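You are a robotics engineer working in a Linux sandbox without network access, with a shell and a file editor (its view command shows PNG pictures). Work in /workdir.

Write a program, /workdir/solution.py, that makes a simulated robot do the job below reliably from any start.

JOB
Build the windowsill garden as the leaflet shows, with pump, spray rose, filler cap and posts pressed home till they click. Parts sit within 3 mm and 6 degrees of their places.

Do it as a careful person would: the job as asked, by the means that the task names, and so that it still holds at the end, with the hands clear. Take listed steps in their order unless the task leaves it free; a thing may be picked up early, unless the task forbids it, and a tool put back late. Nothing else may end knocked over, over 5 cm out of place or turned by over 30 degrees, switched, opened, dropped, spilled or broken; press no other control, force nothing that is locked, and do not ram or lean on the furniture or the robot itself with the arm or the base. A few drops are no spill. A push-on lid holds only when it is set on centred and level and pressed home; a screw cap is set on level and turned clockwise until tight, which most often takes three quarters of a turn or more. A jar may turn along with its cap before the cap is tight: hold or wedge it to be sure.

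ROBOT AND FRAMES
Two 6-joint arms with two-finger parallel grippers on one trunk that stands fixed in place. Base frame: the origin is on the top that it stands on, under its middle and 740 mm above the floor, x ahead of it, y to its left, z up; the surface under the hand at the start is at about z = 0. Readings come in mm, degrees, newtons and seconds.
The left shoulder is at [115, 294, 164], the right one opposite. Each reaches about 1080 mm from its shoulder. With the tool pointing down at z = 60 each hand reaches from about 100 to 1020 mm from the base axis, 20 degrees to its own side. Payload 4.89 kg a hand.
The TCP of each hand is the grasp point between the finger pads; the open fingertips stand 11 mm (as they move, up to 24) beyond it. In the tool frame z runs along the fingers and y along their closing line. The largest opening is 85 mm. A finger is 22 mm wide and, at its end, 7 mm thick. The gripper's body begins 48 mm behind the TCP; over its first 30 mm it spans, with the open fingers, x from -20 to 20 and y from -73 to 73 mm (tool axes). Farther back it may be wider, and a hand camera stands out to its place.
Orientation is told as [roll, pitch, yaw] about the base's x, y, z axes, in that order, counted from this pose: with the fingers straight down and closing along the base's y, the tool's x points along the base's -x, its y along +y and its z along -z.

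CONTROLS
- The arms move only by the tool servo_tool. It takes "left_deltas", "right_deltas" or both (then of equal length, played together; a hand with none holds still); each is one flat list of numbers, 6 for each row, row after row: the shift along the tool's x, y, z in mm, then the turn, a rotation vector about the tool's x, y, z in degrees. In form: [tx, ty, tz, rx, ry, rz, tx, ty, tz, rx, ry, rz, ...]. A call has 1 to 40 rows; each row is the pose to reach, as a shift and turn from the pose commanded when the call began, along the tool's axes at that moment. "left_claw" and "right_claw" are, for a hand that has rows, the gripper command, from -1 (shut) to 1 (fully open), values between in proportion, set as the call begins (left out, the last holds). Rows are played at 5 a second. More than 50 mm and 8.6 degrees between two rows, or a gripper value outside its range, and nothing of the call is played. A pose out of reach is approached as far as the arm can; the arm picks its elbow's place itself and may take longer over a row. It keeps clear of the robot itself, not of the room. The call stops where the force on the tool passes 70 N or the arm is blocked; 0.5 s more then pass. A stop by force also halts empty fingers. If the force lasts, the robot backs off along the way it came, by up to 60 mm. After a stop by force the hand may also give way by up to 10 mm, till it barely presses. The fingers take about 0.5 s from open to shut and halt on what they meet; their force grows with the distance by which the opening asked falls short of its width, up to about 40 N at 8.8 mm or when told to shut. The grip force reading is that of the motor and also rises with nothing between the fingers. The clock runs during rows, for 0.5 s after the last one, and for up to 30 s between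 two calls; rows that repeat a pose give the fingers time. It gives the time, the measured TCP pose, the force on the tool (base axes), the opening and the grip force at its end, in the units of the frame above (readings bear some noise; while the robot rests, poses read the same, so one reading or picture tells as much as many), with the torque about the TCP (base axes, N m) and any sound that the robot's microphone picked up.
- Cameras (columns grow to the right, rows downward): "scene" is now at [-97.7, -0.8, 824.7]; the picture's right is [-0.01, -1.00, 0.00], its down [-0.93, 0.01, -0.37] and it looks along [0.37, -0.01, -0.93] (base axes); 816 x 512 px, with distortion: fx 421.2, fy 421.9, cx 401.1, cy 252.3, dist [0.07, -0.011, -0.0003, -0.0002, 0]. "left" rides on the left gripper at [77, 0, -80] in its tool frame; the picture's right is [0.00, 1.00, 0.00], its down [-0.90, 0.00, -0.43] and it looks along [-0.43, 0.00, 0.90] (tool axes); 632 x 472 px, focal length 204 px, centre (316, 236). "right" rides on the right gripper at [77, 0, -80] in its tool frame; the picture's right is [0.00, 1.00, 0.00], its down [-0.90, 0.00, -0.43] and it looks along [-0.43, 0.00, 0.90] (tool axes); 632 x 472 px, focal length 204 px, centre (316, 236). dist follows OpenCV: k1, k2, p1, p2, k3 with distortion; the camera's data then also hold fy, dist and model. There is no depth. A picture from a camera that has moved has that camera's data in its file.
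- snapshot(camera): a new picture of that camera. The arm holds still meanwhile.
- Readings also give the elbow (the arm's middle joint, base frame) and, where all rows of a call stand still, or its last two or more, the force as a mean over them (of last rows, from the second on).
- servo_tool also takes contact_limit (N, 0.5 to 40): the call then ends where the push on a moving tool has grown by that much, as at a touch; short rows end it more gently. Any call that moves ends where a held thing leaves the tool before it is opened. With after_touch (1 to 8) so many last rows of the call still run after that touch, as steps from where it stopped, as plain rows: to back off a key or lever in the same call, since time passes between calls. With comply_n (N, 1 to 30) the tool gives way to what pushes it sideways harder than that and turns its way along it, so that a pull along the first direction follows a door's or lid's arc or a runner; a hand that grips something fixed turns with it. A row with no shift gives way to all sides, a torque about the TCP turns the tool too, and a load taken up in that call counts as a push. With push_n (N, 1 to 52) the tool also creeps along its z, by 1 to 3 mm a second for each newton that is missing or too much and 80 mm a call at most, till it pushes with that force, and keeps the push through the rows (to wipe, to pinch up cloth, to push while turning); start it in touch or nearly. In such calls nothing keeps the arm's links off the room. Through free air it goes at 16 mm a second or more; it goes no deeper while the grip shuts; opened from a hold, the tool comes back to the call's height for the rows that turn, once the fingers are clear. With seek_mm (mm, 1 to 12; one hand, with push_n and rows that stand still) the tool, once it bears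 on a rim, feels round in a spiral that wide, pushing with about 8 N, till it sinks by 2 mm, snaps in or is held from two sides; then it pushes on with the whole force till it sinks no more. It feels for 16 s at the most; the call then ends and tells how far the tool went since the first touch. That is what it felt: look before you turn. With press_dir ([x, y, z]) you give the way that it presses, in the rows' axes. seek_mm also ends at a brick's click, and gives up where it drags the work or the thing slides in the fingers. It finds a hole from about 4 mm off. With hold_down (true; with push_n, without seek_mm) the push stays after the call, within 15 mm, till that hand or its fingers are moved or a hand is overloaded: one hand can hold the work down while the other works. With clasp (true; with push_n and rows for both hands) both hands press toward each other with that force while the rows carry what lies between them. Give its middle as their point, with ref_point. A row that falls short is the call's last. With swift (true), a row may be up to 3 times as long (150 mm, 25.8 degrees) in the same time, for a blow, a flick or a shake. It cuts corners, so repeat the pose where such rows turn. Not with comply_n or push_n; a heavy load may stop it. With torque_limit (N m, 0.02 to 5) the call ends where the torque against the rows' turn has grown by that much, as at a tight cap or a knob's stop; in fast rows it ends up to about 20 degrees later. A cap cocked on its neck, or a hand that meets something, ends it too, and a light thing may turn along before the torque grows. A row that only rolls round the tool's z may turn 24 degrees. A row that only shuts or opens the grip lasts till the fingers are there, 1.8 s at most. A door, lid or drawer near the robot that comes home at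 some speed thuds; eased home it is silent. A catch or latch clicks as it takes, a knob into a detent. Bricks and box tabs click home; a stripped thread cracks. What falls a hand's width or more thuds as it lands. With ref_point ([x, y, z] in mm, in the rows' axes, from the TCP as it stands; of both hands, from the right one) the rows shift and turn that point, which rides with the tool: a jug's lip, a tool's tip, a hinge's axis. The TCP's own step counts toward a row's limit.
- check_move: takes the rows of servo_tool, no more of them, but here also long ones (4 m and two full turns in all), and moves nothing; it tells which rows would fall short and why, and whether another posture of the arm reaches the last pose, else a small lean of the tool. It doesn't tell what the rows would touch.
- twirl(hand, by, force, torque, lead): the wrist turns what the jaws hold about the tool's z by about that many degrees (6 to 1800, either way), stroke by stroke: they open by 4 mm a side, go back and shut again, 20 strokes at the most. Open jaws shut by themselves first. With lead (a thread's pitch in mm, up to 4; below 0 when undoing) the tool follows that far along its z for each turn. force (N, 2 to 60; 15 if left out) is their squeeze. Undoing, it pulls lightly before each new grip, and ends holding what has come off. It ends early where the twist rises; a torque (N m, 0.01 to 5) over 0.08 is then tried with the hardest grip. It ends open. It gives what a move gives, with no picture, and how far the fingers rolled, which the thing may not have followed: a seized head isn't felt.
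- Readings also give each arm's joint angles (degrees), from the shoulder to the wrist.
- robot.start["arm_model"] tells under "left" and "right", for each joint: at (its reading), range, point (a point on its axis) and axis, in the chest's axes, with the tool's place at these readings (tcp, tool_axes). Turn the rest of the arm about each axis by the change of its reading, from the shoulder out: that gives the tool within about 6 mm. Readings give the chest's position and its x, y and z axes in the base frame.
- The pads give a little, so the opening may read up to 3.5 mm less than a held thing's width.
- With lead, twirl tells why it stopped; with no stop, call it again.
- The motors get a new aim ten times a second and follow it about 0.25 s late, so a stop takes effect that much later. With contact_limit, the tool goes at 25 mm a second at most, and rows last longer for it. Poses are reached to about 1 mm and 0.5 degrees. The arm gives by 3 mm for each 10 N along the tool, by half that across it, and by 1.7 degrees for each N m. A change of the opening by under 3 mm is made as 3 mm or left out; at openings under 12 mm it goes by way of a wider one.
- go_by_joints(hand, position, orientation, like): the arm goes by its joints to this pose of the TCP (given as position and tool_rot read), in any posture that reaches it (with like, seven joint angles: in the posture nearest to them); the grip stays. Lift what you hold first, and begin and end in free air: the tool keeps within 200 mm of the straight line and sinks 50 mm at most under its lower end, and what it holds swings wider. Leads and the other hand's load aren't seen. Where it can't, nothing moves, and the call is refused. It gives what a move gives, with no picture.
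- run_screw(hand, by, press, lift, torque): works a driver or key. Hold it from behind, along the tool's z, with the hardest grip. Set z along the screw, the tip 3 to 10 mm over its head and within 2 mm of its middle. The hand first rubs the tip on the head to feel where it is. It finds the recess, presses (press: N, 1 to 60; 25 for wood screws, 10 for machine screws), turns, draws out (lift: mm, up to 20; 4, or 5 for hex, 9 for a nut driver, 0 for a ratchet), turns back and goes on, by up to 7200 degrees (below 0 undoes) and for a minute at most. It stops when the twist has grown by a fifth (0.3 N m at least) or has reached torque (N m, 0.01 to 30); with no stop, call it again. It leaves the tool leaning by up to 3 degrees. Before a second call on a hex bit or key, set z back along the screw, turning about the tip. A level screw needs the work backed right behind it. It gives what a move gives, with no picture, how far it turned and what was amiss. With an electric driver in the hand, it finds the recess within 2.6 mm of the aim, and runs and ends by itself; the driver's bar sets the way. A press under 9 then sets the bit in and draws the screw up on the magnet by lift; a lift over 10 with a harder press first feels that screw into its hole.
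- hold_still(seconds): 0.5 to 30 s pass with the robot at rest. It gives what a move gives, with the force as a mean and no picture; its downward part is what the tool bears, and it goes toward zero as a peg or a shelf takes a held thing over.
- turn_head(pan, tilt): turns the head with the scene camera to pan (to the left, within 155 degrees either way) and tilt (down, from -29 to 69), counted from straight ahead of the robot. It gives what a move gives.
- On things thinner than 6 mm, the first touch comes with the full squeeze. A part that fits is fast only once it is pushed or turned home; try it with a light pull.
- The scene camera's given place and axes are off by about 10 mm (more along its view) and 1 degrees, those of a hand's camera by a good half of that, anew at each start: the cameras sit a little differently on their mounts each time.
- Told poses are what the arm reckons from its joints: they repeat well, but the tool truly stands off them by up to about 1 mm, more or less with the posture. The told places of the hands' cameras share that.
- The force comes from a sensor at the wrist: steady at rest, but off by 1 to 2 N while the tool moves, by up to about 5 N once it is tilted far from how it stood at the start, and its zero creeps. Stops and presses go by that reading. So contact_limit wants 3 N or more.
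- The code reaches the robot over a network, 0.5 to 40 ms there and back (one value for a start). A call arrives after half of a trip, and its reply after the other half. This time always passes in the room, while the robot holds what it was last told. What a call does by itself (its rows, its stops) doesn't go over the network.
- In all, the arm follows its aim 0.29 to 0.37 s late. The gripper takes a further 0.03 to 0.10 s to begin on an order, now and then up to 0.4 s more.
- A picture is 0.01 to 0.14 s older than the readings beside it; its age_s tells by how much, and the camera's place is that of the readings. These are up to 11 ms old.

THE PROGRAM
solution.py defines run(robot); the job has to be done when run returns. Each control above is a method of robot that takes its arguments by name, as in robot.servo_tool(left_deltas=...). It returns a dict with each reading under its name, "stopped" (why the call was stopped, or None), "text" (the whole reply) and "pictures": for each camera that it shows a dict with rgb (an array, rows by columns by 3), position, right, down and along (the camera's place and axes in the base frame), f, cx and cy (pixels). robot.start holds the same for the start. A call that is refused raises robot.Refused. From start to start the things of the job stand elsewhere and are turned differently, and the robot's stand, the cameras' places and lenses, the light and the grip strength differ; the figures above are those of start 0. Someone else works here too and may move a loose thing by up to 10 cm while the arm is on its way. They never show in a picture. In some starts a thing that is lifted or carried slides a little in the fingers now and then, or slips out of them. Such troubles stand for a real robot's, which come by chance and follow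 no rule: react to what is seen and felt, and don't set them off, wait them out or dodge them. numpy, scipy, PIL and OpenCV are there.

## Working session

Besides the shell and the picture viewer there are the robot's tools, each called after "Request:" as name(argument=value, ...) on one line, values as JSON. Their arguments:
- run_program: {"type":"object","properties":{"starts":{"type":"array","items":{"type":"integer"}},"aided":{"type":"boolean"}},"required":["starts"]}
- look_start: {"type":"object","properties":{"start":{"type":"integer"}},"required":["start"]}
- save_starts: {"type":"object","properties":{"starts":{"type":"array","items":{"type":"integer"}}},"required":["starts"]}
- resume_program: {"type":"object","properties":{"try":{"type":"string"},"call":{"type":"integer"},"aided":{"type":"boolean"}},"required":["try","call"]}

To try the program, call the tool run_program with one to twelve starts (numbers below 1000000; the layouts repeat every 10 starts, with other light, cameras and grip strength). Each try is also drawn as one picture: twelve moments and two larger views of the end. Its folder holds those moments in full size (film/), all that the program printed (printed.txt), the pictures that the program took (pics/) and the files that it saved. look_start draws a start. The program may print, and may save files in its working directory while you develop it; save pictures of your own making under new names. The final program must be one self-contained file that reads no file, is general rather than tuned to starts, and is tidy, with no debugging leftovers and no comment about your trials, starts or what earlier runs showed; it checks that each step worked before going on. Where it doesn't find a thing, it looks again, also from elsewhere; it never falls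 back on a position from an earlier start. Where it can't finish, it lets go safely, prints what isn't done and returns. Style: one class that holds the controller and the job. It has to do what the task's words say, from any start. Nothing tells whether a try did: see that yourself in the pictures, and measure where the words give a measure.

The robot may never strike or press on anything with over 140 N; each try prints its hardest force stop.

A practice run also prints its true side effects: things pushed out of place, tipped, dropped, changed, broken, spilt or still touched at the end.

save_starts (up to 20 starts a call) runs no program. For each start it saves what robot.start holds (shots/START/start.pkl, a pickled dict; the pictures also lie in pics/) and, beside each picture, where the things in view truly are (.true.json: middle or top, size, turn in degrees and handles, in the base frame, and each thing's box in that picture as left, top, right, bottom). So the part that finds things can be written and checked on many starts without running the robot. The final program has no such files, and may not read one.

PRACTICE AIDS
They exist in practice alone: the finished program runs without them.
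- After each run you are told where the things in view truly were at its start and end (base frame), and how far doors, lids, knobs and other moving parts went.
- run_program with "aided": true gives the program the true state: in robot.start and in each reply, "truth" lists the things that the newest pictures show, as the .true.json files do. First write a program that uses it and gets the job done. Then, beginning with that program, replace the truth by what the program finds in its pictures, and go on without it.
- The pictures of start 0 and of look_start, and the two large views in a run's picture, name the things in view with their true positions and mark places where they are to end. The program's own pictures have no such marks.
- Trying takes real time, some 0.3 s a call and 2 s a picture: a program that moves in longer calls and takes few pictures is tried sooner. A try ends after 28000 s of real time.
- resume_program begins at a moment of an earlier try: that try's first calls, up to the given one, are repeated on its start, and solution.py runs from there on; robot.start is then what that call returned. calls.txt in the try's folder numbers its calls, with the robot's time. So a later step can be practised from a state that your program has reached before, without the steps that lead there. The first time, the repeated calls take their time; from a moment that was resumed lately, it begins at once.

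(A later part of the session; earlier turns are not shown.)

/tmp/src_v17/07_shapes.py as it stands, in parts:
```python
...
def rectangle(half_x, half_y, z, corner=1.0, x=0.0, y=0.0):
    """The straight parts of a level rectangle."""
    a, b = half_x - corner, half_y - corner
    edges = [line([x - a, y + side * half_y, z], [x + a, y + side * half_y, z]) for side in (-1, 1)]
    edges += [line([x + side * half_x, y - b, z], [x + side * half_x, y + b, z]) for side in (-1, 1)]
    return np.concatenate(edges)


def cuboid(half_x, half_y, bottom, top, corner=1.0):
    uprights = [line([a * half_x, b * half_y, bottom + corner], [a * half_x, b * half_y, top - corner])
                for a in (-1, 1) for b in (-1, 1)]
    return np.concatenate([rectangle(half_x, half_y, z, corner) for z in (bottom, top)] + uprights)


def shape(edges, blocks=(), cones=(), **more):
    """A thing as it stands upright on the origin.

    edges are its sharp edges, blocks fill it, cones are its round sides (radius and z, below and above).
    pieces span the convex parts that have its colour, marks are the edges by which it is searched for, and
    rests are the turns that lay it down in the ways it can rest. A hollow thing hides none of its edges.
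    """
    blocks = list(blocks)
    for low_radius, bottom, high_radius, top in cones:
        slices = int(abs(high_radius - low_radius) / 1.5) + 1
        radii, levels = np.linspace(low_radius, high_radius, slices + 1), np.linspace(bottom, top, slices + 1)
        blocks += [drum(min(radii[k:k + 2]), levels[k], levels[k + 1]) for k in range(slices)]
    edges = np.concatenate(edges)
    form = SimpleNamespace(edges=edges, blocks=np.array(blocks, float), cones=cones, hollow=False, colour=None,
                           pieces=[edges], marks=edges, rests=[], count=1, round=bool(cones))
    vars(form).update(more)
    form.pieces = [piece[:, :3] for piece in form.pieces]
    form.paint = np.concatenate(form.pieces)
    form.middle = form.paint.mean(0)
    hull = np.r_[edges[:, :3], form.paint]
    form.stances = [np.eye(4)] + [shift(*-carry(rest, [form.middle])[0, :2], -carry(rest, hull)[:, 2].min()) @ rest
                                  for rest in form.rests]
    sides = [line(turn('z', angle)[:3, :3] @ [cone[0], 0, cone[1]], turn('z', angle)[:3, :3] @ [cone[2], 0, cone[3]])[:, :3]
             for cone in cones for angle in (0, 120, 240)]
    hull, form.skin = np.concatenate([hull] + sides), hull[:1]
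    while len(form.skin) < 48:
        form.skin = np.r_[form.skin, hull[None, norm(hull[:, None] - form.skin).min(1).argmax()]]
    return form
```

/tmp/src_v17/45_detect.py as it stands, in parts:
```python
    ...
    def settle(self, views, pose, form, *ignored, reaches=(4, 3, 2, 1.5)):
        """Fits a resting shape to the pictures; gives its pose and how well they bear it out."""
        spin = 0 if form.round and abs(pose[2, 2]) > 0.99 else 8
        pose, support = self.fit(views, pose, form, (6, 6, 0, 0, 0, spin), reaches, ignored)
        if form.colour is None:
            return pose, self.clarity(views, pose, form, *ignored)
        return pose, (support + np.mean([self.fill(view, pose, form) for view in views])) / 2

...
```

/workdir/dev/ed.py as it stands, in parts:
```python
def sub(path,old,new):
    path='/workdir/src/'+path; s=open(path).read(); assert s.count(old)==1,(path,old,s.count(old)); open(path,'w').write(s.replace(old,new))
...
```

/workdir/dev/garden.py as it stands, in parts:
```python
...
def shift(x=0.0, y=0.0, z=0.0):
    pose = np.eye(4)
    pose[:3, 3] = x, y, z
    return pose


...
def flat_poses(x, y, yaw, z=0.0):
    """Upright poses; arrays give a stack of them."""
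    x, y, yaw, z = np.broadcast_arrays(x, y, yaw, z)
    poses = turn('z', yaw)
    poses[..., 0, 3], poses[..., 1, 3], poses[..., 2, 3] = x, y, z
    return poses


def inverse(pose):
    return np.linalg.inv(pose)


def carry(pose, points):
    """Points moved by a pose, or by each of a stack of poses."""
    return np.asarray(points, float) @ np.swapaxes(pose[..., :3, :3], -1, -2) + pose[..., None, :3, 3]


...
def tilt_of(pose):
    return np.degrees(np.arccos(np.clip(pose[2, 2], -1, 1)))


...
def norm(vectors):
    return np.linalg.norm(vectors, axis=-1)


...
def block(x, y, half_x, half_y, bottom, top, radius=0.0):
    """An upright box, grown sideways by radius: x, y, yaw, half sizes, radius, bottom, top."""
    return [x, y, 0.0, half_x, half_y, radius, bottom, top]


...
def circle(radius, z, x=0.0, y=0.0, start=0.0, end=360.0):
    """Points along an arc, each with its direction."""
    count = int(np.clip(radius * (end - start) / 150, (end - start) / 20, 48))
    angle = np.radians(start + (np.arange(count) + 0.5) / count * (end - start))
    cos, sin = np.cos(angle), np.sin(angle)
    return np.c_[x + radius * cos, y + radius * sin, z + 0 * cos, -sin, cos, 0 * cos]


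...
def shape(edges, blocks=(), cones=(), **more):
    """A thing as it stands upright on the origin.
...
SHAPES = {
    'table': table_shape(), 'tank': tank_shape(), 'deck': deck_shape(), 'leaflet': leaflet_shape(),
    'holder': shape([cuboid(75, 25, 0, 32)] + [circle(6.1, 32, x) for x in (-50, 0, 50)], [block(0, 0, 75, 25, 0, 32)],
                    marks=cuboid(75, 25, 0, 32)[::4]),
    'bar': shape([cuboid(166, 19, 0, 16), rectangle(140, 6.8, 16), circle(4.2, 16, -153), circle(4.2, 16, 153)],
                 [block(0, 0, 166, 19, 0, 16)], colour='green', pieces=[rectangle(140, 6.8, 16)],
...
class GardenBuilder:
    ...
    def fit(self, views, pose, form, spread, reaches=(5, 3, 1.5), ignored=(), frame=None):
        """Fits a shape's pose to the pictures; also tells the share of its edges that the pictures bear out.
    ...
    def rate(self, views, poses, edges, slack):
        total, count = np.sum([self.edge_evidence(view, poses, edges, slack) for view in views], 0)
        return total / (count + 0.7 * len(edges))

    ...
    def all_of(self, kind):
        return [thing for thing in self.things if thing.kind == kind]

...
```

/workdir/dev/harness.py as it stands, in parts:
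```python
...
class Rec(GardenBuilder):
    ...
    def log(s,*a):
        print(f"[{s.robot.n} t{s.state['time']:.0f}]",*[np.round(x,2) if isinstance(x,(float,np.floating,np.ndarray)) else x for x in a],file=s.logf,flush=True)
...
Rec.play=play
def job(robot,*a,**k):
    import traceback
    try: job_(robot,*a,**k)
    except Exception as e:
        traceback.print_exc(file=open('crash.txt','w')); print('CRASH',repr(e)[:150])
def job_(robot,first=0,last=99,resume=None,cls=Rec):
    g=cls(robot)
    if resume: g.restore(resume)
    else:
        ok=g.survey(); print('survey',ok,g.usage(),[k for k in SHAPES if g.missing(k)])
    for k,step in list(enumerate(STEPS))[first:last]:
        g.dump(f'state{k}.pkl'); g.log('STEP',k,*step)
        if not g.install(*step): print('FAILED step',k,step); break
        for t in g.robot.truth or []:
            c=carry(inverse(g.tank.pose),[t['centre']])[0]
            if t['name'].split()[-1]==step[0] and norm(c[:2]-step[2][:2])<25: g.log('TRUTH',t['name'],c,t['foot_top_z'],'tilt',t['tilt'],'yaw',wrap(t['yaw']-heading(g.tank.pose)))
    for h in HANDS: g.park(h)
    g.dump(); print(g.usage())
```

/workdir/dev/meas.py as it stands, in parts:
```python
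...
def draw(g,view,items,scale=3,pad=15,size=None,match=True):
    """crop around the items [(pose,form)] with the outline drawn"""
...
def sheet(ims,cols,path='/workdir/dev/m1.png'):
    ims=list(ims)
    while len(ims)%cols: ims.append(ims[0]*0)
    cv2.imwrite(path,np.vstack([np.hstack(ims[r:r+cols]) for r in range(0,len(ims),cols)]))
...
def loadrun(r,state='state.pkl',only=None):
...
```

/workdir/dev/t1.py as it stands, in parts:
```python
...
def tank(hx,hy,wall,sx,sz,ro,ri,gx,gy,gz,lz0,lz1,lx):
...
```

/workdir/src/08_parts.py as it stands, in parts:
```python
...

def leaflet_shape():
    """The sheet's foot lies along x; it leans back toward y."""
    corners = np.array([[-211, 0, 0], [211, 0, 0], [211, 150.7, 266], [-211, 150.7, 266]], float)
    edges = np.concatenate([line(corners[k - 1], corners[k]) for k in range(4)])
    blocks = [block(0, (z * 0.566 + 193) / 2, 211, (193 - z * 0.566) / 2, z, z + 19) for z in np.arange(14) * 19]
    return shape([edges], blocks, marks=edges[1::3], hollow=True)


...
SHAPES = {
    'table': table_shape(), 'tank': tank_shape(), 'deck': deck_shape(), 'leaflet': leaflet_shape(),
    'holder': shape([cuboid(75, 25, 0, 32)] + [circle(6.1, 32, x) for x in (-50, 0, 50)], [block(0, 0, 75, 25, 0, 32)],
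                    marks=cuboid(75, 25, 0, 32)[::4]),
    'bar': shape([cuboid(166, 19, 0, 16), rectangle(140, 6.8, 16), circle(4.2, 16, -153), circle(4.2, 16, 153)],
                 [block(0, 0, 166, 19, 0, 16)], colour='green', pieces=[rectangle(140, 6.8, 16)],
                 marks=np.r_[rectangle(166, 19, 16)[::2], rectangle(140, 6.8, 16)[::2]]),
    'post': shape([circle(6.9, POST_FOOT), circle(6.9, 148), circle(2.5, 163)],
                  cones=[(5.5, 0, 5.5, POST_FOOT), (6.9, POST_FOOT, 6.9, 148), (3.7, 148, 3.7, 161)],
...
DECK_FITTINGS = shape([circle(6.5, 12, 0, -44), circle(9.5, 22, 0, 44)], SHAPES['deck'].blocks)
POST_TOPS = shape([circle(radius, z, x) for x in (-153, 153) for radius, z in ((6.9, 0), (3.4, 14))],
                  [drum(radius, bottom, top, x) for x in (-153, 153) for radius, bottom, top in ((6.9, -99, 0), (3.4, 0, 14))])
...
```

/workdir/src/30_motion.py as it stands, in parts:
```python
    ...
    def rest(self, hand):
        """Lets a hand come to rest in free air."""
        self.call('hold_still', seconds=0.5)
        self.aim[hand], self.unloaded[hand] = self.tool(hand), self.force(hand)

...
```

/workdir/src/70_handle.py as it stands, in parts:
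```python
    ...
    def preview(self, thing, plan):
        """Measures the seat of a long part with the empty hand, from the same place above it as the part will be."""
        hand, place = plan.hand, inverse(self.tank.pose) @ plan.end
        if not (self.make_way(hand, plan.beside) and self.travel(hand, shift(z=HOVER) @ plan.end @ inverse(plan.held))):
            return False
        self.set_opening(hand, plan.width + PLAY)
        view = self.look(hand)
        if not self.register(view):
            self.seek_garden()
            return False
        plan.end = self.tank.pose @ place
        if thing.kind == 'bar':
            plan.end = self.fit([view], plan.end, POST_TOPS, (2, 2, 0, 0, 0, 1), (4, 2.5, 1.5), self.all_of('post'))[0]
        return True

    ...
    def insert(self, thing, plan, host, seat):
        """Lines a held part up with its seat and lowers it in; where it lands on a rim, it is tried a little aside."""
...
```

```bash
cd /workdir; tail -22 src/08_parts.py; cat src/10_class.py; cat solution.py; cat dev/meas.py dev/t24.py; ls runs/018_start28 runs/018_start28/pics | head -40; head -c 5000 runs/018_start28/log.txt
```

```text
SQUEEZE = {'pod': 3.0, 'dome': 3.5, 'basket': 4.0}  # how far under its width a frail part is gripped
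# How far each part goes into its seat, and how much of that may be left when it first bears.
ENTRY = {'pump': (6, 2.3), 'rose': (12, 8), 'deck': (7, 2.3), 'cap': (9, 5), 'dipstick': (55, 50), 'basket': (34, 25),
         'pod': (43, 35), 'dome': (12, 4), 'post': (POST_FOOT, 20), 'bar': (16, 3)}
LONG_PARTS = ('deck', 'bar')  # they hide their seats, and swing in the fingers when one end bears
CLICKING = ('pump', 'rose', 'cap', 'post')
SYMMETRY = {'pump': 180, 'bar': 180, 'deck': 360}

# Ranges of red over green and of blue over both, as logarithms of ratios to the table's.
COLOURS = {'blue': [(-3, 0.1), (0.3, 3)], 'green': [(-3, -0.2), (-1, 0.0)], 'red': [(0.6, 3), (-3, 0)],
           'yellow': [(-0.2, 0.75), (-3, -0.3)], 'brown': [(-0.1, 0.85), (-1.3, -0.33)],
           'black': [(-0.25, 0.6), (-0.3, 0.4)]}
MAST = np.array([drum(45, 0, 70), block(-27, -10, 97, 35, 60, 100)]
                + [drum(22, z, z + 40, -14 - (z - 80) * 0.2) for z in range(100, 900, 40)])

# The leaflet's steps: the part, what it is seated on, and its place in the tank's frame.
DECK_TOP = 73.0
STEPS = ([('pump', 'tank', (0, 0, 6)), ('rose', 'pump', (0, 0, 34)), ('deck', 'tank', (0, 0, DECK_TOP - 12)),
          ('cap', 'deck', (0, 44, DECK_TOP + 1)), ('dipstick', 'deck', (0, -44, DECK_TOP - 55))]
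         + [(kind, host, (x, y, DECK_TOP + z)) for kind, host, z in
            (('basket', 'deck', -34), ('pod', 'basket', -31), ('dome', 'basket', 0)) for x, y in POD_PLACES]
         + [('post', 'tank', (x, 0, 50 - POST_FOOT)) for x in (-153, 153)] + [('bar', 'tank', (0, 0, 172))])

class GardenBuilder:
    def __init__(self, robot):
        self.robot = robot
        self.state = robot.start
        self.aim = {hand: self.tool(hand) for hand in HANDS}
        self.unloaded = {hand: self.force(hand) for hand in HANDS}
        self.random = np.random.default_rng(0)
        self.mount = {hand: np.eye(4) for hand in HANDS}
        self.table_tone = {}
        self.things = []
        self.ghosts = []
        self.carried = None
        self.heard = ''
        self.views = []
        self.sought = []
        self.table = self.tank = None

import sys; sys.path.insert(0,'/workdir/dev')
from harness import *
class Look(Rec):
    def install(s,*a):
        for p in s.all_of('post'):
            for k in range(3): s.look_at(carry(p.pose,[[0,0,150]])[0],130,['right'],[p])
        return Rec.install(s,*a)
def run(robot): job(robot,19,20,resume='/workdir/runs/017_start28/state19.pkl',cls=Look)
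import sys; sys.path.insert(0,'/workdir/dev')
import garden as G, numpy as np, pickle, cv2
from garden import *
NS=SimpleNamespace
def views_from_log(path,start):
    st=pickle.load(open(f'/workdir/shots/{start}/start.pkl','rb')); g=GardenBuilder(NS(start=st)); V=[]
    for l in pickle.load(open(path,'rb')):
        h=l['hand']; g.state=dict(st); g.state[h+'_position']=l['pos']; g.state[h+'_tool_rot']=l['rot']; g.state[h+'_joint angles']=l['q']
        V.append(g.make_view(h,l['pic']))
    return g,V
def draw(g,view,items,scale=3,pad=15,size=None,match=True):
    """crop around the items [(pose,form)] with the outline drawn"""
    ms=[g.match_edges(view,p,f,1.5) for p,f in items]; uv=np.concatenate([g.project(view,carry(p,m.edges[:,:3])) for (p,f),m in zip(items,ms)])
    if len(uv)==0: uv=np.array([[316.,236]])
    lo=np.maximum(uv.min(0)-pad,0).astype(int); hi=np.minimum(uv.max(0)+pad,[632,472]).astype(int)
    if size: scale=min(size[0]/(hi-lo)[0],size[1]/(hi-lo)[1])
    im=cv2.resize(view.rgb[lo[1]:hi[1],lo[0]:hi[0],::-1],None,fx=scale,fy=scale,interpolation=cv2.INTER_CUBIC); im=((im/255.)**0.75*255).astype(np.uint8)
    w=np.concatenate([m.weight*np.exp(-0.5*m.offset**2) for m in ms])
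    for a,b in zip(uv,w): cv2.circle(im,tuple((((a-lo+0.5)*scale-0.5)*8).astype(int)),10,(255,0,0) if b>0.5 else (0,0,255),-1,cv2.LINE_AA,3)
    im=im[::-1,::-1]
    if size:
        o=np.zeros((size[1],size[0],3),np.uint8); o[:im.shape[0],:im.shape[1]]=im[:size[1],:size[0]]; im=o
    return np.ascontiguousarray(im)
def sheet(ims,cols,path='/workdir/dev/m1.png'):
    ims=list(ims)
    while len(ims)%cols: ims.append(ims[0]*0)
    cv2.imwrite(path,np.vstack([np.hstack(ims[r:r+cols]) for r in range(0,len(ims),cols)]))
def joint(g,items,hands=(),reaches=(6,4,3,2,1.5,1.5),verbose=True):
    """items: dict(views, pose, make(dims)->form, dims, dsig, spread). Frees camera mounts of hands. dims are linearised numerically."""
    for reach in reaches:
        M=[]
        for it in items:
            d=np.array(it['dims'],float); f=it['make'](*d)
            for v in it['views']:
                m=g.match_edges(v,it['pose'],f,reach)
                if len(m.points)==0: continue
                eye=carry(inverse(it['pose']),[g.camera(v)[:3,3]])[0]
                def allpts(ff):
                    ff=NS(**vars(ff)); ff.blocks=np.array([drum(1,-900,-899)]); return g.outline(ff,eye)[:,:3]
                A=allpts(f); idx=norm(m.points[:,None]-A[None]).argmin(1); D=[]
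                for k in range(len(d)):
                    for eps in (1e-3,-1e-3):
                        e=d.copy(); e[k]+=eps; B=allpts(it['make'](*e))
                        if len(B)==len(A): break
                    D.append((B-A)[idx]/eps if len(B)==len(A) else 0*m.points)
                M.append((it,m,m.points.copy(),np.array(D).reshape(len(d),len(idx),3)))
        def unpack(x):
            k=0; mo={h:g.mount[h] for h in HANDS}; out={}
            for h in hands: mo[h]=g.mount[h]@twist(x[k:k+6]*[10,10,10,1,1,1]); k+=6
            for it in items:
                fr=shift(*it['pose'][:3,3]); n=len(it['dims'])
                out[id(it)]=(fr@twist(x[k:k+6]*it['spread'])@inverse(fr)@it['pose'],x[k+6:k+6+n]*it['dsig']); k+=6+n
            return mo,out
        def res(x):
            mo,out=unpack(x); r=[x]
            for it,m,P,D in M:
                pose,dd=out[id(it)]; m.points=P+np.tensordot(dd,D,1); r.append(g.misfit(m,pose,m.view.told@mo[m.view.hand],0.3*reach))
            return np.concatenate(r)
        x=least_squares(res,np.zeros(6*len(hands)+sum(6+len(it['dims']) for it in items)),max_nfev=15).x
        mo,out=unpack(x); g.mount=mo
        for it in items: it['pose'],dd=out[id(it)]; it['dims']=np.array(it['dims'])+dd
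    if verbose:
        for h in hands: print(h,untwist(g.mount[h]).round(2))
        for it in items: print(it['name'],it['pose'][:3,3].round(1),round(heading(it['pose']),2),np.round(it['dims'],2))
def load(path):
    d=pickle.load(open(path,'rb')); st=dict(d['state']); st['pictures']={}
    g=GardenBuilder(NS(start=st)); g.saved=d
    return g,d['views']
def truth(V):
    T={}
    for v in V:
        for t in (v.truth or []): T[(t['name'],round(t['centre'][0]/8),round(t['centre'][1]/8))]=t
    return list(T.values())
def ortho(g,V,frame,xr,yr,step,z=0,best=True):
    X,Y=np.meshgrid(np.arange(*xr,step),np.arange(*yr,step)[::-1]); P=carry(frame,np.c_[X.ravel(),Y.ravel(),np.full(X.size,z)]).reshape(X.shape+(3,))
    acc=np.zeros(X.shape+(3,)); W=np.zeros(X.shape)
    for v in V:
        px=g.project(v,P); ok=g.uncovered(v,px); d=P-g.camera(v)[:3,3]; w=ok*(300/norm(d))**8
        acc+=g.sample(v.rgb,px)*w[...,None]; W+=w
    return ((acc/np.maximum(W,1e-12)[...,None]/255)**0.8*255).astype(np.uint8)[:,:,::-1].copy()
import glob
def run_dir(r): return r if '/' in str(r) else sorted(glob.glob(f'/workdir/runs/{r}*'))[0]
def loadrun(r,state='state.pkl',only=None):
    import harness
    r=run_dir(r); V=[]; f=open(r+'/views.seq','rb'); P=sorted([p for p in glob.glob(r+'/pics/*.png') if '/000_' not in p],key=lambda p:int(p.split('/')[-1].split('_')[0]))
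    while True:
        try: d=pickle.load(f)
        except EOFError: break
        v=NS(**d)
        if only is None or only(v): v.rgb=cv2.imread(P[len(V)])[:,:,::-1].copy()
        V.append(v)
    d=pickle.load(open(r+'/'+state,'rb')); g=GardenBuilder(NS(start=d['state'])); harness.restore(g,d)
    return g,V
from meas import *
# usage: run calls...  -> whole pictures (rotated) with believed outlines of given kinds
run=sys.argv[1]; kinds=sys.argv[2].split(','); calls=list(map(int,sys.argv[3:]))
g,V=loadrun(run,only=lambda v:False); want=[min(V,key=lambda v:abs(v.call-c)).index for c in calls]
g,V=loadrun(run,only=lambda v:v.index in want); ims=[]
for k in want:
    v=V[k]; im=((v.rgb[:,:,::-1]/255.)**0.8*255).astype(np.uint8).copy()
    for kind,p in v.things:
        if kind in kinds:
            for a in g.project(v,carry(p,g.outline(SHAPES[kind],carry(inverse(p),[g.camera(v)[:3,3]])[0])[:,:3])): cv2.circle(im,tuple(np.clip(a*8,-1e5,1e5).astype(int)),5,(0,0,255),-1,cv2.LINE_AA,3)
    cv2.putText(im,str(v.call),(5,20),0,0.7,(0,255,255),2); ims.append(im)
sheet(ims,2)
runs/018_start28:
calls.txt
film
film.png
log.txt
pics
printed.txt
replies.txt
solution.py
state.pkl
state19.pkl
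views.seq

runs/018_start28/pics:
1022_right.json
1022_right.png
1026_right.json
1026_right.png
1030_right.json
1030_right.png
1033_right.json
1033_right.png
1036_right.json
1036_right.png
1040_right.json
1040_right.png
1044_right.json
1044_right.png
1048_right.json
1048_right.png
1052_right.json
1052_right.png
1056_right.json
1056_right.png
1062_right.json
1062_right.png
1065_right.json
1065_right.png
1068_right.json
1068_right.png
[0 t1691] STEP 19 bar tank (0, 0, 172)
[3 t1694]   look_at [ 169.  -113.7  173.6] 130 (right) (<post [ 169.  -113.7   23.6]>) -> v0
[6 t1701]   look_at [ 169.  -113.7  173.6] 130 (right) (<post [ 169.  -113.7   23.6]>) -> v1
[10 t1710]   look_at [ 169.  -113.7  173.6] 130 (right) (<post [ 169.  -113.7   23.6]>) -> v2
[13 t1715]   look_at [472.2 -83.3 173.6] 130 (right) (<post [472.2 -83.3  23.6]>) -> v3
[16 t1721]   look_at [472.2 -83.3 173.6] 130 (right) (<post [472.2 -83.3  23.6]>) -> v4
[20 t1731]   look_at [472.2 -83.3 173.6] 130 (right) (<post [472.2 -83.3  23.6]>) -> v5
[22 t1736]       play r 3 52.0 {} err [-0.15 -0.05  0.07] F [-0.41  0.65 -0.9 ] gap 52.5 0.1  
[24 t1737]         fit deck (v6) moved [-0.24 -0.28 -0.23] [ 0.    0.   -0.23] sup 0.83
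[24 t1737]       register v6 -> True
[24 t1737]       fit (v6) moved [ 0.83 -0.11  0.  ] [ 0.    0.   -0.13] sup 0.75
[24 t1737]     preview <bar [-96.5 -96.    0. ]> [right c10.1 seat w38 held[  -2.9    0.   -27.7  -23.5    0.  -178.5] end[321. -99. 172.]] -> True
[26 t1743]       play r 3 52.0 {} err [ 0.06  0.11 -0.76] F [-0.81  0.04  0.71] gap 52.5 0.0  
[28 t1744]         fit bar (v7) moved [0.89 0.09 0.  ] [ 0.    0.   -0.04] sup 0.91
[28 t1744]       confirm <bar [-95.6 -95.9   0. ]> (v7) -> True
[30 t1750]       play r 19 None {'contact_limit': 4} err [-0.43  0.02 -0.16] F [-0.07 -0.07  0.28] gap 52.5 0.2  
[32 t1751]         fit bar (v7 v8) moved [ 0.56 -7.13  0.  ] [0.   0.   0.04] sup 0.82
[32 t1751]       confirm <bar [ -95. -103.    0.]> (v7 v8) -> True
[34 t1754]       play r 3 28 {} err [ 0.01 -0.15 -0.16] F [ 0.27  0.15 -0.22] gap 38.1 44.3  
[36 t1755]         fit bar (v9) moved [ 0.56 -0.    0.  ] [-0.    0.   -0.06] sup 0.72
[36 t1755]       note_grip <bar [ -95.2 -102.7   -0.4]> [right c10.1 seat w38 held[ -2.3  -0.  -27.8  23.5   0.  178.4] end[321. -99. 172.]] v9 -> None
[38 t1759]     take <bar [ -95.2 -102.7   -0.4]> [right c10.1 seat w38 held[ -2.3  -0.  -27.8  23.5   0.  178.4] end[321. -99. 172.]] -> True
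[40 t1772]       play r 57 None {} err [-0.48  0.78  2.07] F [ 0.49 -0.24 -2.78] gap 38.1 44.3  
[40 t1772]     carry_to <bar [ -95.2 -102.7   -0.4]> [right c10.1 seat w38 held[ -2.3  -0.  -27.8  23.5   0.  178.4] end[321. -99. 172.]] -> True
[42 t1773]       check_grip v10 [0.85 0.85]
[43 t1774]       play r 3 None {'contact_limit': 5} err [ 0.02  0.58 -0.13] F [-0.24  0.59  0.46] gap 38.1 44.1  
[45 t1776]       check_grip v11 [0.86 0.86]
[46 t1777]       play r 5 None {'contact_limit': 5} err [ 0.02 -0.32 -0.23] F [ 1.29 -0.03  0.48] gap 38.1 44.5  
[48 t1778]       check_grip v12 [0.82 0.82]
[51 t1783]       catches right [315.68 -99.88 211.23  -7.97 164.82   1.05] -> True
[54 t1786]       check_grip v13 [0.8 0.8]
[56 t1789]         play r 8 None {} err [-0.03  0.37  3.57] F [-2.55 -1.09  8.54] gap 38.1 44.2  
[57 t1790]       catches right [316.73 -99.77 211.23  -7.97 164.82   1.05] -> True
[60 t1793]       check_grip v14 [0.79 0.79]
[63 t1797]       catches right [314.62 -99.98 211.23  -7.97 164.82   1.05] -> True
[66 t1800]       check_grip v15 [0.73 0.87]
[66 t1800] NOTE slid [ 0.  -0.1  0.1] 0.8
[69 t1804]       catches right [ 316.1  -100.62  211.1    -7.81  164.05    1.08] -> True
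[72 t1807]       check_grip v16 [0.75 0.75]
[75 t1811]       catches right [315.93 -98.83 211.1   -7.81 164.05   1.08] -> True
[78 t1814]       check_grip v17 [0.66 0.66]
[81 t1818]       catches right [ 315.05 -100.72  211.1    -7.81  164.05    1.08] -> True
[84 t1821]       check_grip v18 [0.67 0.67]
[87 t1825]       catches right [314.88 -98.93 211.1   -7.81 164.05   1.08] -> True
[90 t1828]       check_grip v19 [0.72 0.72]
[92 t1831]         play r 8 None {} err [0.04 0.52 3.8 ] F [-5.45  0.06 10.42] gap 38.1 44.3  
[93 t1832]       catches right [ 317.16 -100.52  211.1    -7.81  164.05    1.08] -> True
[96 t1835]       check_grip v20 [0.47 0.47]
[98 t1838]         play r 8 None {} err [-0.29  0.63  3.7 ] F [-2.01 -0.79  8.59] gap 38.1 43.6  
[99 t1839]       catches right [316.99 -98.73 211.1   -7.81 164.05   1.08] -> True
[102 t1842]       check_grip v21 [0.75 0.75]
[105 t1846]       catches right [ 314.   -100.82  211.1    -7.81  164.05    1.08] -> True
[108 t1849]       check_grip v22 [0.74 0.74]
[111 t1854]       catches right [313.83 -99.03 211.1   -7.81 164.05   1.08] -> True
[114 t1856]       check_grip v23 [0.71 0.71]
[116 t1860]         play r 8 None {} err [-0.4   0.07  3.7 ] F [-1.17 -1.15  8.31] gap 38.1 44.3  
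[117 t1861]       catches right [317.6  -99.57 211.1   -7.81 164.05   1.08] -> True
[120 t1863]       check_grip v24 [0.65 0.65]
[123 t1868]       catches right [313.38 -99.98 211.1   -7.81 164.05   1.08] -> True
[126 t1870]       check_grip v25 [0.7 0.7]
[129 t1875]       catches right [ 315.66 -101.57  211.1    -7.81  164.05    1.08] -> True
[132 t1877]       check_grip v26 [0.74 0.87]
[132 t1877] NOTE slid [-0.  -0.1 -0.2] 0.7
[135 t1882]       catches right [315.17 -97.94 211.19  -7.72 163.31   1.12] -> True
[138 
```

```bash
cd /workdir/dev; export OMP_NUM_THREADS=1; cat > t27.py <<'E'
from meas import *
g,V=loadrun('018_start28','state19.pkl',only=lambda v:v.index<12)
posts=g.all_of('post'); tops=[]; ims=[]
for p,vs in zip(posts,(V[:3],V[3:6])):
    fr=shift(*carry(p.pose,[[0,0,150]])[0])
    pose,s=g.fit(vs,p.pose,p.form,(3,3,2,3,3,0),(5,3,2,1.5,1.5),[p],fr)
    loc=inverse(g.tank.pose)@pose
    print('support',round(s,2),'foot',carry(loc,[[0,0,26]]).round(2),'shoulder',carry(loc,[[0,0,148]]).round(2),'top',carry(loc,[[0,0,163]]).round(2),tilt_of(pose))
    tops.append(carry(pose,[[0,0,160]])[0])
    top=shape([circle(6.9,148),circle(2.5,163)],cones=[(6.9,135,6.9,148),(3.7,148,3.7,161)])
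    for v in vs: ims.append(draw(g,v,[(pose,top)],size=(400,400),pad=8))
print(norm(tops[0]-tops[1]))
sheet(ims,3)
E
python3 t27.py
```

```text
support 0.78 foot [[153.95   0.24  51.67]] shoulder [[154.05   0.25 173.67]] top [[154.06   0.25 188.67]] 0.04845079731802623
support 0.77 foot [[-151.93    0.95   51.68]] shoulder [[-151.96    1.02  173.68]] top [[-151.97    1.03  188.68]] 0.037936331311864545
306.0272564487469
```

View /workdir/dev/m1.png

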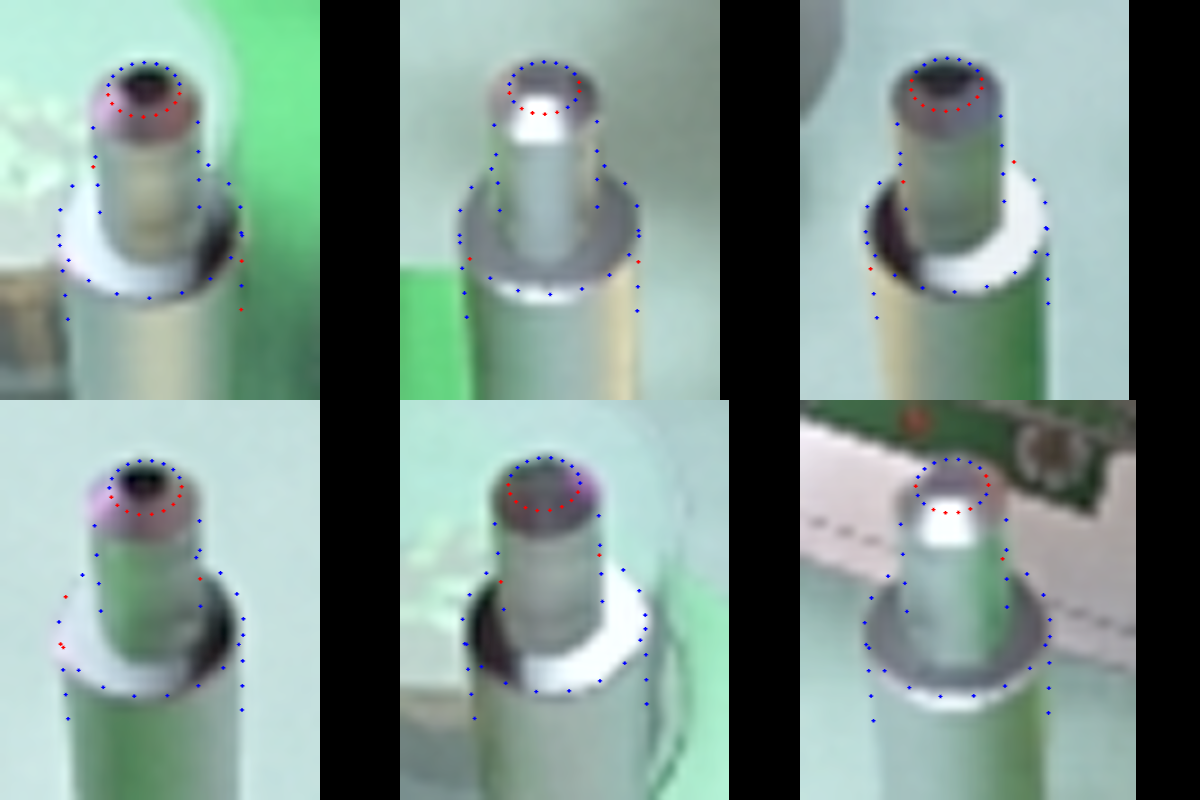

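```bash
cd /workdir/dev; export OMP_NUM_THREADS=1; cat > t28.py <<'E'
from meas import *
g,V=loadrun('018_start28','state19.pkl',only=lambda v:False)
last=None
for v in V:
    b=[p for k,p in v.things if k=='bar']; t=[t for t in v.truth or [] if 'bar' in t['name']]
    if b and t and (v.tag!=last or v.tag=='take'):
        t=t[0]; 
        d=carry(inverse(b[0]),[t['centre']])[0]
        print(v.index,v.call,v.tag,v.hand,d.round(1),np.round(t['centre'],1),t['yaw'],t['tilt'])
    last=v.tag
print([ (t['name'],t['centre'],t['yaw']) for t in V[6].truth])
E
python3 t28.py | head -70; grep -n "fit bar" ../runs/018_start28/log.txt | head -40
```

```text
0 3 look_at right [25.3  1.   8. ] [ -93. -121.    8.] -84.0 0
6 24 preview right [25.3  1.   8. ] [ -93. -121.    8.] -84.0 0
7 28 take right [25.3  1.   8. ] [ -93. -121.    8.] -84.0 0
8 32 take right [25.3  0.1  8. ] [ -93. -121.    8.] -84.0 0
9 36 take right [19.1  0.1  8. ] [ -93. -122.    8.] -84.0 0
10 42 insert right [ 38.3 393.6 213.7] [ 301. -101.  212.] -174.0 1
28 146 set_down right [-283.2 -269.  -102.5] [575. 198.  92.] -145.0 0
29 156 look_at right [18.8 -0.1  8. ] [574. 198.   8.] -144.0 0
32 166 preview right [18.8 -0.1  8. ] [574. 198.   8.] -144.0 0
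33 170 take right [18.8 -0.1  8. ] [574. 198.   8.] -144.0 0
34 174 take right [17.   0.4  8. ] [574. 198.   8.] -144.0 0
35 178 take right [17.   0.4  8. ] [574. 198.   8.] -144.0 0
36 183 insert right [410.9  86.7 208.6] [ 305. -103.  207.] -174.0 1
54 295 set_down right [-284.6 -266.4 -108.9] [575. 197.  87.] -145.0 2
55 305 look_at right [17.  0.  8.] [574. 199.   8.] -144.0 0
58 316 preview left [17.  0.  8.] [574. 199.   8.] -144.0 0
59 321 take left [17.  0.  8.] [574. 199.   8.] -144.0 0
60 325 take left [16.3 -0.6  8. ] [574. 199.   8.] -144.0 0
61 329 take left [16.5 -0.6  8. ] [574. 199.   8.] -144.0 0
62 335 insert left [384.4  97.4 211.1] [335. -97. 210.] 6.0 0
80 440 set_down left [ 283.8  273.  -100.7] [574. 199.  94.] -144.0 0
81 450 look_at left [16.6  0.1  8. ] [575. 198.   8.] -144.0 0
84 462 preview left [16.6  0.1  8. ] [575. 198.   8.] -144.0 0
85 466 take left [16.6  0.1  8. ] [575. 198.   8.] -144.0 0
86 470 take left [16.2  0.   8. ] [575. 198.   8.] -144.0 0
87 474 take left [17.  -0.1  8. ] [575. 198.   8.] -144.0 0
88 479 insert left [413.9  77.9 208. ] [ 301. -100.  207.] -174.0 0
106 588 set_down left [-287.1 -269.2  -93.6] [577. 198. 101.] -144.0 1
107 598 look_at left [16.8 -0.3  8. ] [575. 198.   8.] -144.0 0
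110 610 preview left [16.8 -0.3  8. ] [575. 198.   8.] -144.0 0
111 614 take left [16.8 -0.3  8. ] [575. 198.   8.] -144.0 0
112 618 take left [16.3 -0.2  8. ] [575. 198.   8.] -144.0 0
113 622 take left [16.5 -0.1  8. ] [575. 198.   8.] -143.0 0
114 627 insert left [414.3  73.6 208.3] [300. -99. 207.] -174.0 1
132 733 set_down left [-287.4 -269.1  -96.2] [575. 198.  93.] -144.0 0
133 743 look_at left [17.1 -0.9  8. ] [575. 198.   8.] -144.0 0
136 754 preview left [17.1 -0.9  8. ] [575. 198.   8.] -144.0 0
137 758 take left [17.1 -0.9  8. ] [575. 198.   8.] -144.0 0
138 762 take left [16.7 -0.3  8. ] [575. 198.   8.] -144.0 0
139 766 take left [16.4 -0.4  8. ] [575. 198.   8.] -144.0 0
140 771 insert left [409.   86.2 206.4] [ 308. -103.  207.] -174.0 0
158 875 set_down left [-283.5 -271.6 -100.4] [575. 198.  94.] -144.0 0
159 884 look_at left [15.2 -0.1  8. ] [576. 198.   8.] -144.0 0
162 894 preview left [15.2 -0.1  8. ] [576. 198.   8.] -144.0 0
163 898 take left [15.2 -0.1  8. ] [576. 198.   8.] -144.0 0
164 902 take left [15.8 -0.3  8. ] [576. 198.   8.] -144.0 0
165 906 take left [15.2 -0.3  8. ] [576. 198.   8.] -144.0 0
166 911 insert left [385.7  92.3 212.6] [332. -97. 212.] 5.0 0
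184 1015 set_down left [ 284.3  272.  -101.1] [575. 199.  92.] -144.0 0
185 1025 look_at left [14.  0.  8.] [577. 199.   8.] -144.0 0
188 1036 preview right [14.  0.  8.] [577. 199.   8.] -144.0 0
189 1040 take right [14.  0.  8.] [577. 199.   8.] -144.0 0
190 1044 take right [16.3 -0.1  8. ] [577. 199.   8.] -144.0 0
191 1048 take right [16.5 -0.   8. ] [577. 199.   8.] -144.0 0
192 1053 insert right [415.4  79.9 207.1] [ 304. -103.  206.] -174.0 0
210 1165 set_down right [-289.  -270.2 -100.5] [577. 199.  88.] -144.0 3
211 1175 look_at right [17.5  0.   8. ] [577. 198.   8.] -144.0 0
214 1185 preview right [17.5  0.   8. ] [577. 198.   8.] -144.0 0
215 1189 take right [17.5  0.   8. ] [577. 198.   8.] -144.0 0
216 1193 take right [17.8 -0.3  8. ] [577. 198.   8.] -144.0 0
217 1197 take right [17.8 -0.3  8. ] [577. 198.   8.] -144.0 0
218 1202 insert right [416.   80.5 210. ] [ 303. -103.  207.] -174.0 1
233 1298 verify right [ 20.6   0.2 -10.2] [ 299. -102.  162.] -174.0 15
234 1301 look_at right [20.1  0.  -9.2] [ 299. -102.  162.] -174.0 15
[('planting deck', [320.0, -99.0, 77.0], -174.0), ('slotted basket', [225.0, -142.0, 62.0], 117.0), ('cress pod', [225.0, -143.0, 74.0], 4.0), ('growing dome', [414.0, -57.0, 95.0], -97.0), ('slotted basket', [219.0, -76.0, 62.0], 141.0), ('cress pod', [220.0, -75.0, 74.0], -150.0), ('growing dome', [225.0, -143.0, 95.0], 61.0), ('slotted basket', [421.0, -123.0, 62.0], -141.0), ('cress pod', [421.0, -123.0, 74.0], -99.0), ('growing dome', [220.0, -75.0, 95.0], 81.0), ('slotted basket', [414.0, -57.0, 62.0], -71.0), ('cress pod', [415.0, -57.0, 74.0], -166.0), ('growing dome', [421.0, -123.0, 95.0], -59.0), ('dipstick', [315.0, -56.0, 53.0], -22.0), ('lamp bar', [-93.0, -121.0, 8.0], -84.0), ('small pump', [319.0, -100.0, 26.0], 6.0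)]
14:[28 t1744]         fit bar (v7) moved [0.89 0.09 0.  ] [ 0.    0.   -0.04] sup 0.91
17:[32 t1751]         fit bar (v7 v8) moved [ 0.56 -7.13  0.  ] [0.   0.   0.04] sup 0.82
20:[36 t1755]         fit bar (v9) moved [ 0.56 -0.    0.  ] [-0.    0.   -0.06] sup 0.72
96:[170 t1945]         fit bar (v33) moved [-1.8  -0.58  0.  ] [0.   0.   0.19] sup 0.67
99:[174 t1951]         fit bar (v33 v34) moved [ 0.02 -0.01 -0.  ] [0.   0.   0.02] sup 0.75
102:[178 t1955]         fit bar (v35) moved [-0.01 -0.07  0.  ] [ 0.   -0.    0.13] sup 0.86
189:[321 t2158]         fit bar (v59) moved [-0.25 -0.82  0.  ] [0.   0.   0.35] sup 0.72
192:[325 t2165]         fit bar (v59 v60) moved [ 0.19  0.07 -0.  ] [ 0.    0.   -0.02] sup 0.71
195:[329 t2168]         fit bar (v61) moved [ 0.52 -0.11  0.  ] [-0.   -0.   -0.15] sup 0.68
270:[466 t2367]         fit bar (v85) moved [-0.36 -0.23  0.  ] [0.   0.   0.12] sup 0.72
273:[470 t2373]         fit bar (v85 v86) moved [0.68 0.38 0.  ] [0.   0.   0.02] sup 0.69
276:[474 t2377]         fit bar (v87) moved [ 0.09 -0.07  0.  ] [0.   0.   0.05] sup 0.67
353:[614 t2573]         fit bar (v111) moved [-0.36 -0.21  0.  ] [ 0.    0.   -0.09] sup 0.72
356:[618 t2579]         fit bar (v111 v112) moved [0.12 0.16 0.  ] [0. 0. 0.] sup 0.71
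359:[622 t2583]         fit bar (v113) moved [0.55 0.02 0.  ] [-0.    0.    0.03] sup 0.68
439:[758 t2768]         fit bar (v137) moved [-0.69  0.19  0.  ] [ 0.    0.   -0.11] sup 0.79
442:[762 t2775]         fit bar (v137 v138) moved [-0.18 -0.24  0.  ] [ 0.    0.   -0.01] sup 0.74
445:[766 t2778]         fit bar (v139) moved [ 0.53 -0.39  0.  ] [-0.    0.    0.02] sup 0.7
527:[898 t2961]         fit bar (v163) moved [0.64 0.15 0.  ] [0.   0.   0.12] sup 0.78
530:[902 t2967]         fit bar (v163 v164) moved [-0.48 -0.35  0.  ] [ 0.    0.   -0.01] sup 0.76
533:[906 t2971]         fit bar (v165) moved [ 0.89 -0.28  0.  ] [-0.   -0.   -0.06] sup 0.73
618:[1040 t3159]         fit bar (v189) moved [ 1.94  1.33 -0.  ] [0.   0.   0.14] sup 0.64
621:[1044 t3166]         fit bar (v189 v190) moved [0.07 0.12 0.  ] [0.   0.   0.01] sup 0.72
624:[1048 t3169]         fit bar (v191) moved [-0.01  0.11  0.  ] [-0.    0.   -0.04] sup 0.86
709:[1189 t3362]         fit bar (v215) moved [ 0.45 -0.08  0.  ] [ 0.    0.   -0.04] sup 0.67
712:[1193 t3369]         fit bar (v215 v216) moved [-0.01  0.01  0.  ] [ 0.  0. -0.] sup 0.74
715:[1197 t3372]         fit bar (v217) moved [-0.05  0.26  0.  ] [0.   0.   0.25] sup 0.83
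767:[1298 t3495]         fit bar (v233) moved [-0.43 -0.13 -0.49] [0. 0. 0.] sup 0.41
769:[1301 t3502]         fit bar (v234) moved [-0.2   0.24  0.05] [0. 0. 0.] sup 0.29
771:[1304 t3506]         fit bar (v235) moved [ 0.41  0.03 -0.34] [0. 0. 0.] sup 0.23
```

```bash
cd /workdir/dev; export OMP_NUM_THREADS=1
cat > t29.py <<'E'
from meas import *
g,V=loadrun('018_start28','state19.pkl',only=lambda v:v.tag in('take',))
form=SHAPES['bar']; ends=form.edges[(np.abs(form.edges[:,0])>139)&(np.abs(form.edges[:,3])<0.99)&(form.edges[:,2]>15)]
print(len(ends)); ims=[]; last=None
for v in V:
    b=[p for k,p in v.things if k=='bar']; t=[t for t in v.truth or [] if 'bar' in t['name']]
    if b and t and v.tag=='take' and last!='take':
        steps=np.arange(-110,111,1.0); poses=np.array([b[0]@shift(s) for s in steps])
        r=g.rate([v],poses,ends,1); k=r.argmax(); r2=r.copy(); r2[np.abs(steps-steps[k])<6]=-1
        p,s=g.fit([v],poses[k],form,(6,6,0,0,0,8),(3,2,1.5),g.all_of('bar'))
        print(v.index,steps[k],r[k].round(2),steps[r2.argmax()],r2.max().round(2),carry(inverse(p),[t[0]['centre']]).round(1),round(s,2))
        if len(ims)<4: ims.append(draw(g,v,[(p,form)],size=(400,900)))
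    last=v.tag
sheet(ims,4)
E
python3 t29.py
```

```text
62
7 25.0 0.23 19.0 0.14 [[0.3 0.1 8. ]] 0.92
33 18.0 0.26 12.0 0.11 [[0.8 0.4 8. ]] 0.9
59 17.0 0.24 11.0 0.1 [[ 0.2 -0.6  8. ]] 0.9
85 17.0 0.24 11.0 0.11 [[0. 0. 8.]] 0.9
111 16.0 0.24 22.0 0.08 [[ 0.1 -0.2  8. ]] 0.9
137 18.0 0.22 24.0 0.15 [[-0.3 -0.4  8. ]] 0.89
163 16.0 0.33 23.0 0.09 [[-0.3 -0.3  8. ]] 0.87
189 13.0 0.3 19.0 0.1 [[-0.2 -0.1  8. ]] 0.91
215 17.0 0.37 -1.0 0.11 [[ 0.9 -0.3  8. ]] 0.92
```

View /workdir/dev/m1.png

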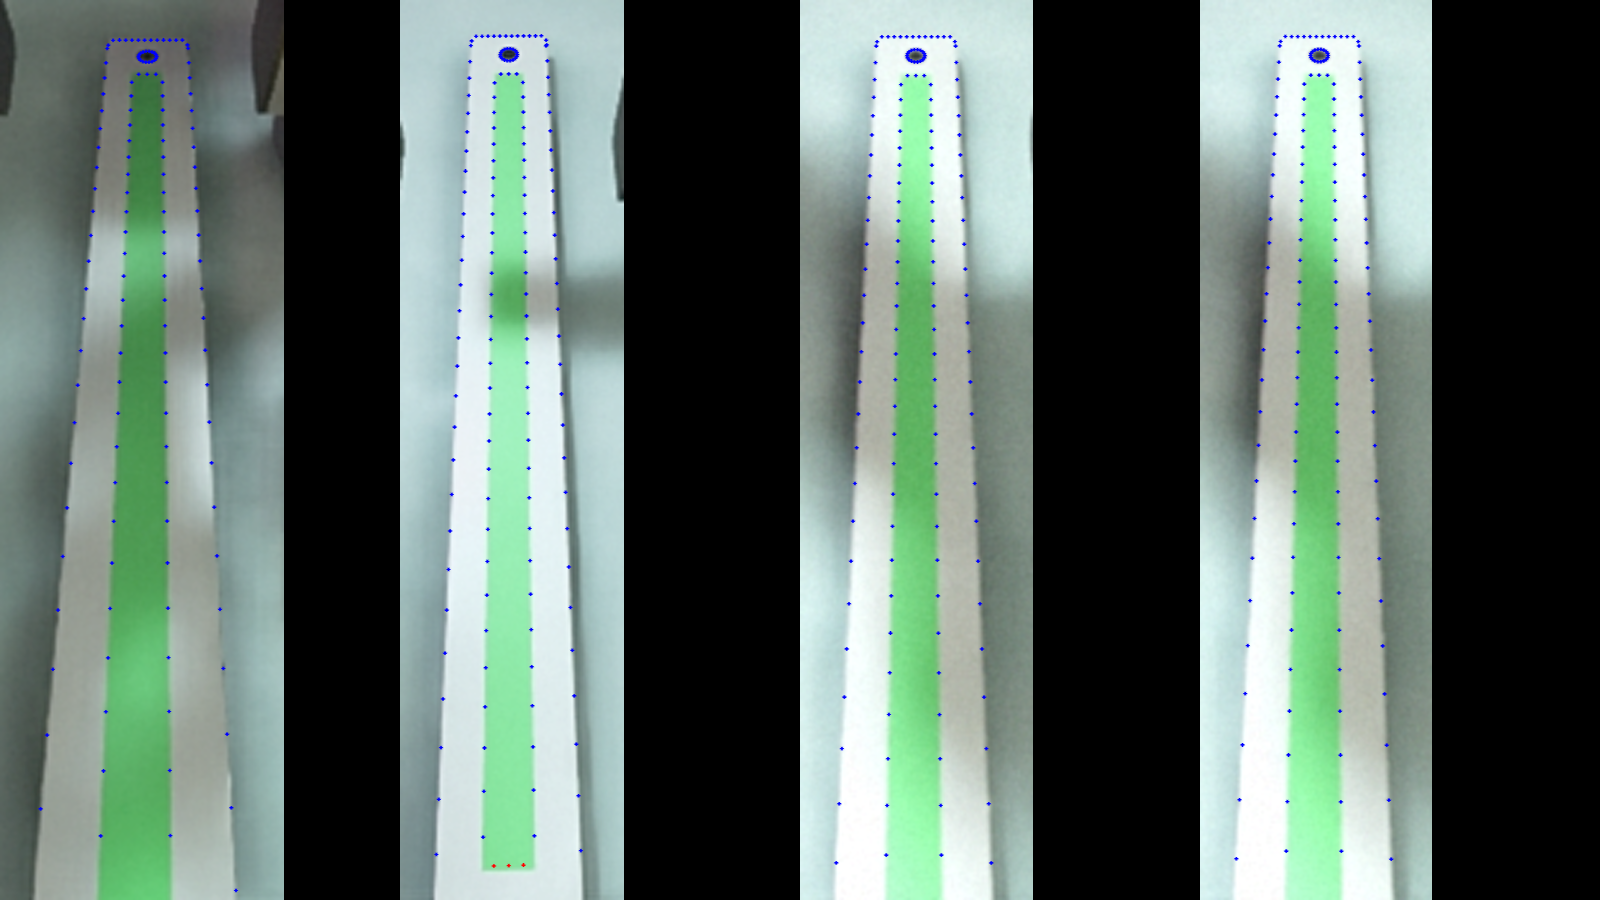

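```bash
cd /workdir/dev; export OMP_NUM_THREADS=1; cat ed.py build.sh; python3 - <<'E'
from ed import *
sub('07_shapes.py',"""    pieces span the convex parts that have its colour, marks are the edges by which it is searched for, and
    rests are the turns that lay it down in the ways it can rest. A hollow thing hides none of its edges.
""","""    pieces span the convex parts that have its colour, marks are the edges by which it is searched for, ends those
    that place a long thing lengthwise, and rests are the turns that lay it down in the ways it can rest.
    A hollow thing hides none of its edges.
""")
sub('07_shapes.py',"marks=edges, rests=[], count=1","marks=edges, ends=(), rests=[], count=1")
sub('08_parts.py',"""    'bar': shape([cuboid(166, 19, 0, 16), rectangle(140, 6.8, 16), circle(4.2, 16, -153), circle(4.2, 16, 153)],
                 [block(0, 0, 166, 19, 0, 16)], colour='green', pieces=[rectangle(140, 6.8, 16)],
                 marks=np.r_[rectangle(166, 19, 16)[::2], rectangle(140, 6.8, 16)[::2]]),
""","")
sub('08_parts.py',"'leaflet': leaflet_shape(),\n","'leaflet': leaflet_shape(), 'bar': bar_shape(),\n")
sub('08_parts.py',"def leaflet_shape():","""def bar_shape():
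    stripe, holes = rectangle(140, 6.8, 16), np.r_[circle(4.2, 16, -153), circle(4.2, 16, 153)]
    top = np.r_[rectangle(166, 19, 16), stripe]
    return shape([cuboid(166, 19, 0, 16), stripe, holes], [block(0, 0, 166, 19, 0, 16)], colour='green', pieces=[stripe],
                 marks=top[::2], ends=np.r_[top[top[:, 3] == 0], holes])


def leaflet_shape():""")
sub('08_parts.py',"((6.9, 0), (3.4, 14))]","((6.6, 0), (3.9, 12))]")
sub('45_detect.py',"""        if form.colour is None:
            return pose, self.clarity""","""        if len(form.ends):
            poses = pose @ flat_poses(np.arange(-110, 111), 0, 0)
            pose, support = self.fit(views, poses[self.rate(views, poses, form.ends, 1).argmax()], form,
                                     (6, 6, 0, 0, 0, spin), reaches[-3:], ignored)
        if form.colour is None:
            return pose, self.clarity""")
sub('70_handle.py',"POST_TOPS, (2, 2, 0, 0, 0, 1), (4, 2.5, 1.5)","POST_TOPS, (1, 1, 0, 0, 0, 0.2), (2.5, 1.5)")
E
./build.sh
python3 - <<'E'
import re
s=open('/workdir/dev/harness.py').read()
s=s.replace("def job(robot,*a,**k):","""_attempt=GardenBuilder.attempt
def attempt(s,thing,plan,host):
    s.tries=getattr(s,'tries',0)+1
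    if s.tries>s.most: raise RuntimeError('too many attempts')
    return _attempt(s,thing,plan,host)
Rec.attempt=attempt; Rec.most=7
def job(robot,*a,**k):""")
s=s.replace("g.log('STEP',k,*step)","g.log('STEP',k,*step); g.tries=0")
open('/workdir/dev/harness.py','w').write(s)
E
cat > /workdir/solution.py <<'E'
import sys; sys.path.insert(0,'/workdir/dev')
from harness import *
Rec.most=2
def run(robot): job(robot,19,20,resume='/workdir/runs/017_start28/state19.pkl')
E
```

```text
def sub(path,old,new):
    path='/workdir/src/'+path; s=open(path).read(); assert s.count(old)==1,(path,old,s.count(old)); open(path,'w').write(s.replace(old,new))
def method(path,name,new):
    """replace a whole method (with its decorator) by new text"""
    import re
    path='/workdir/src/'+path; s=open(path).read()
    m=re.search(r'(    @staticmethod\n)?    def '+name+r'\(.*?(?=\n\n    (def |@|# ---)|\n*\Z)',s,re.S); assert m,(path,name)
    open(path,'w').write(s[:m.start()]+new.strip('\n')+s[m.end():])
#!/bin/bash
cd /workdir; cat src/[0-9]*.py > dev/garden.py; python3 -m py_compile dev/garden.py; wc -l dev/garden.py
1739 dev/garden.py
```

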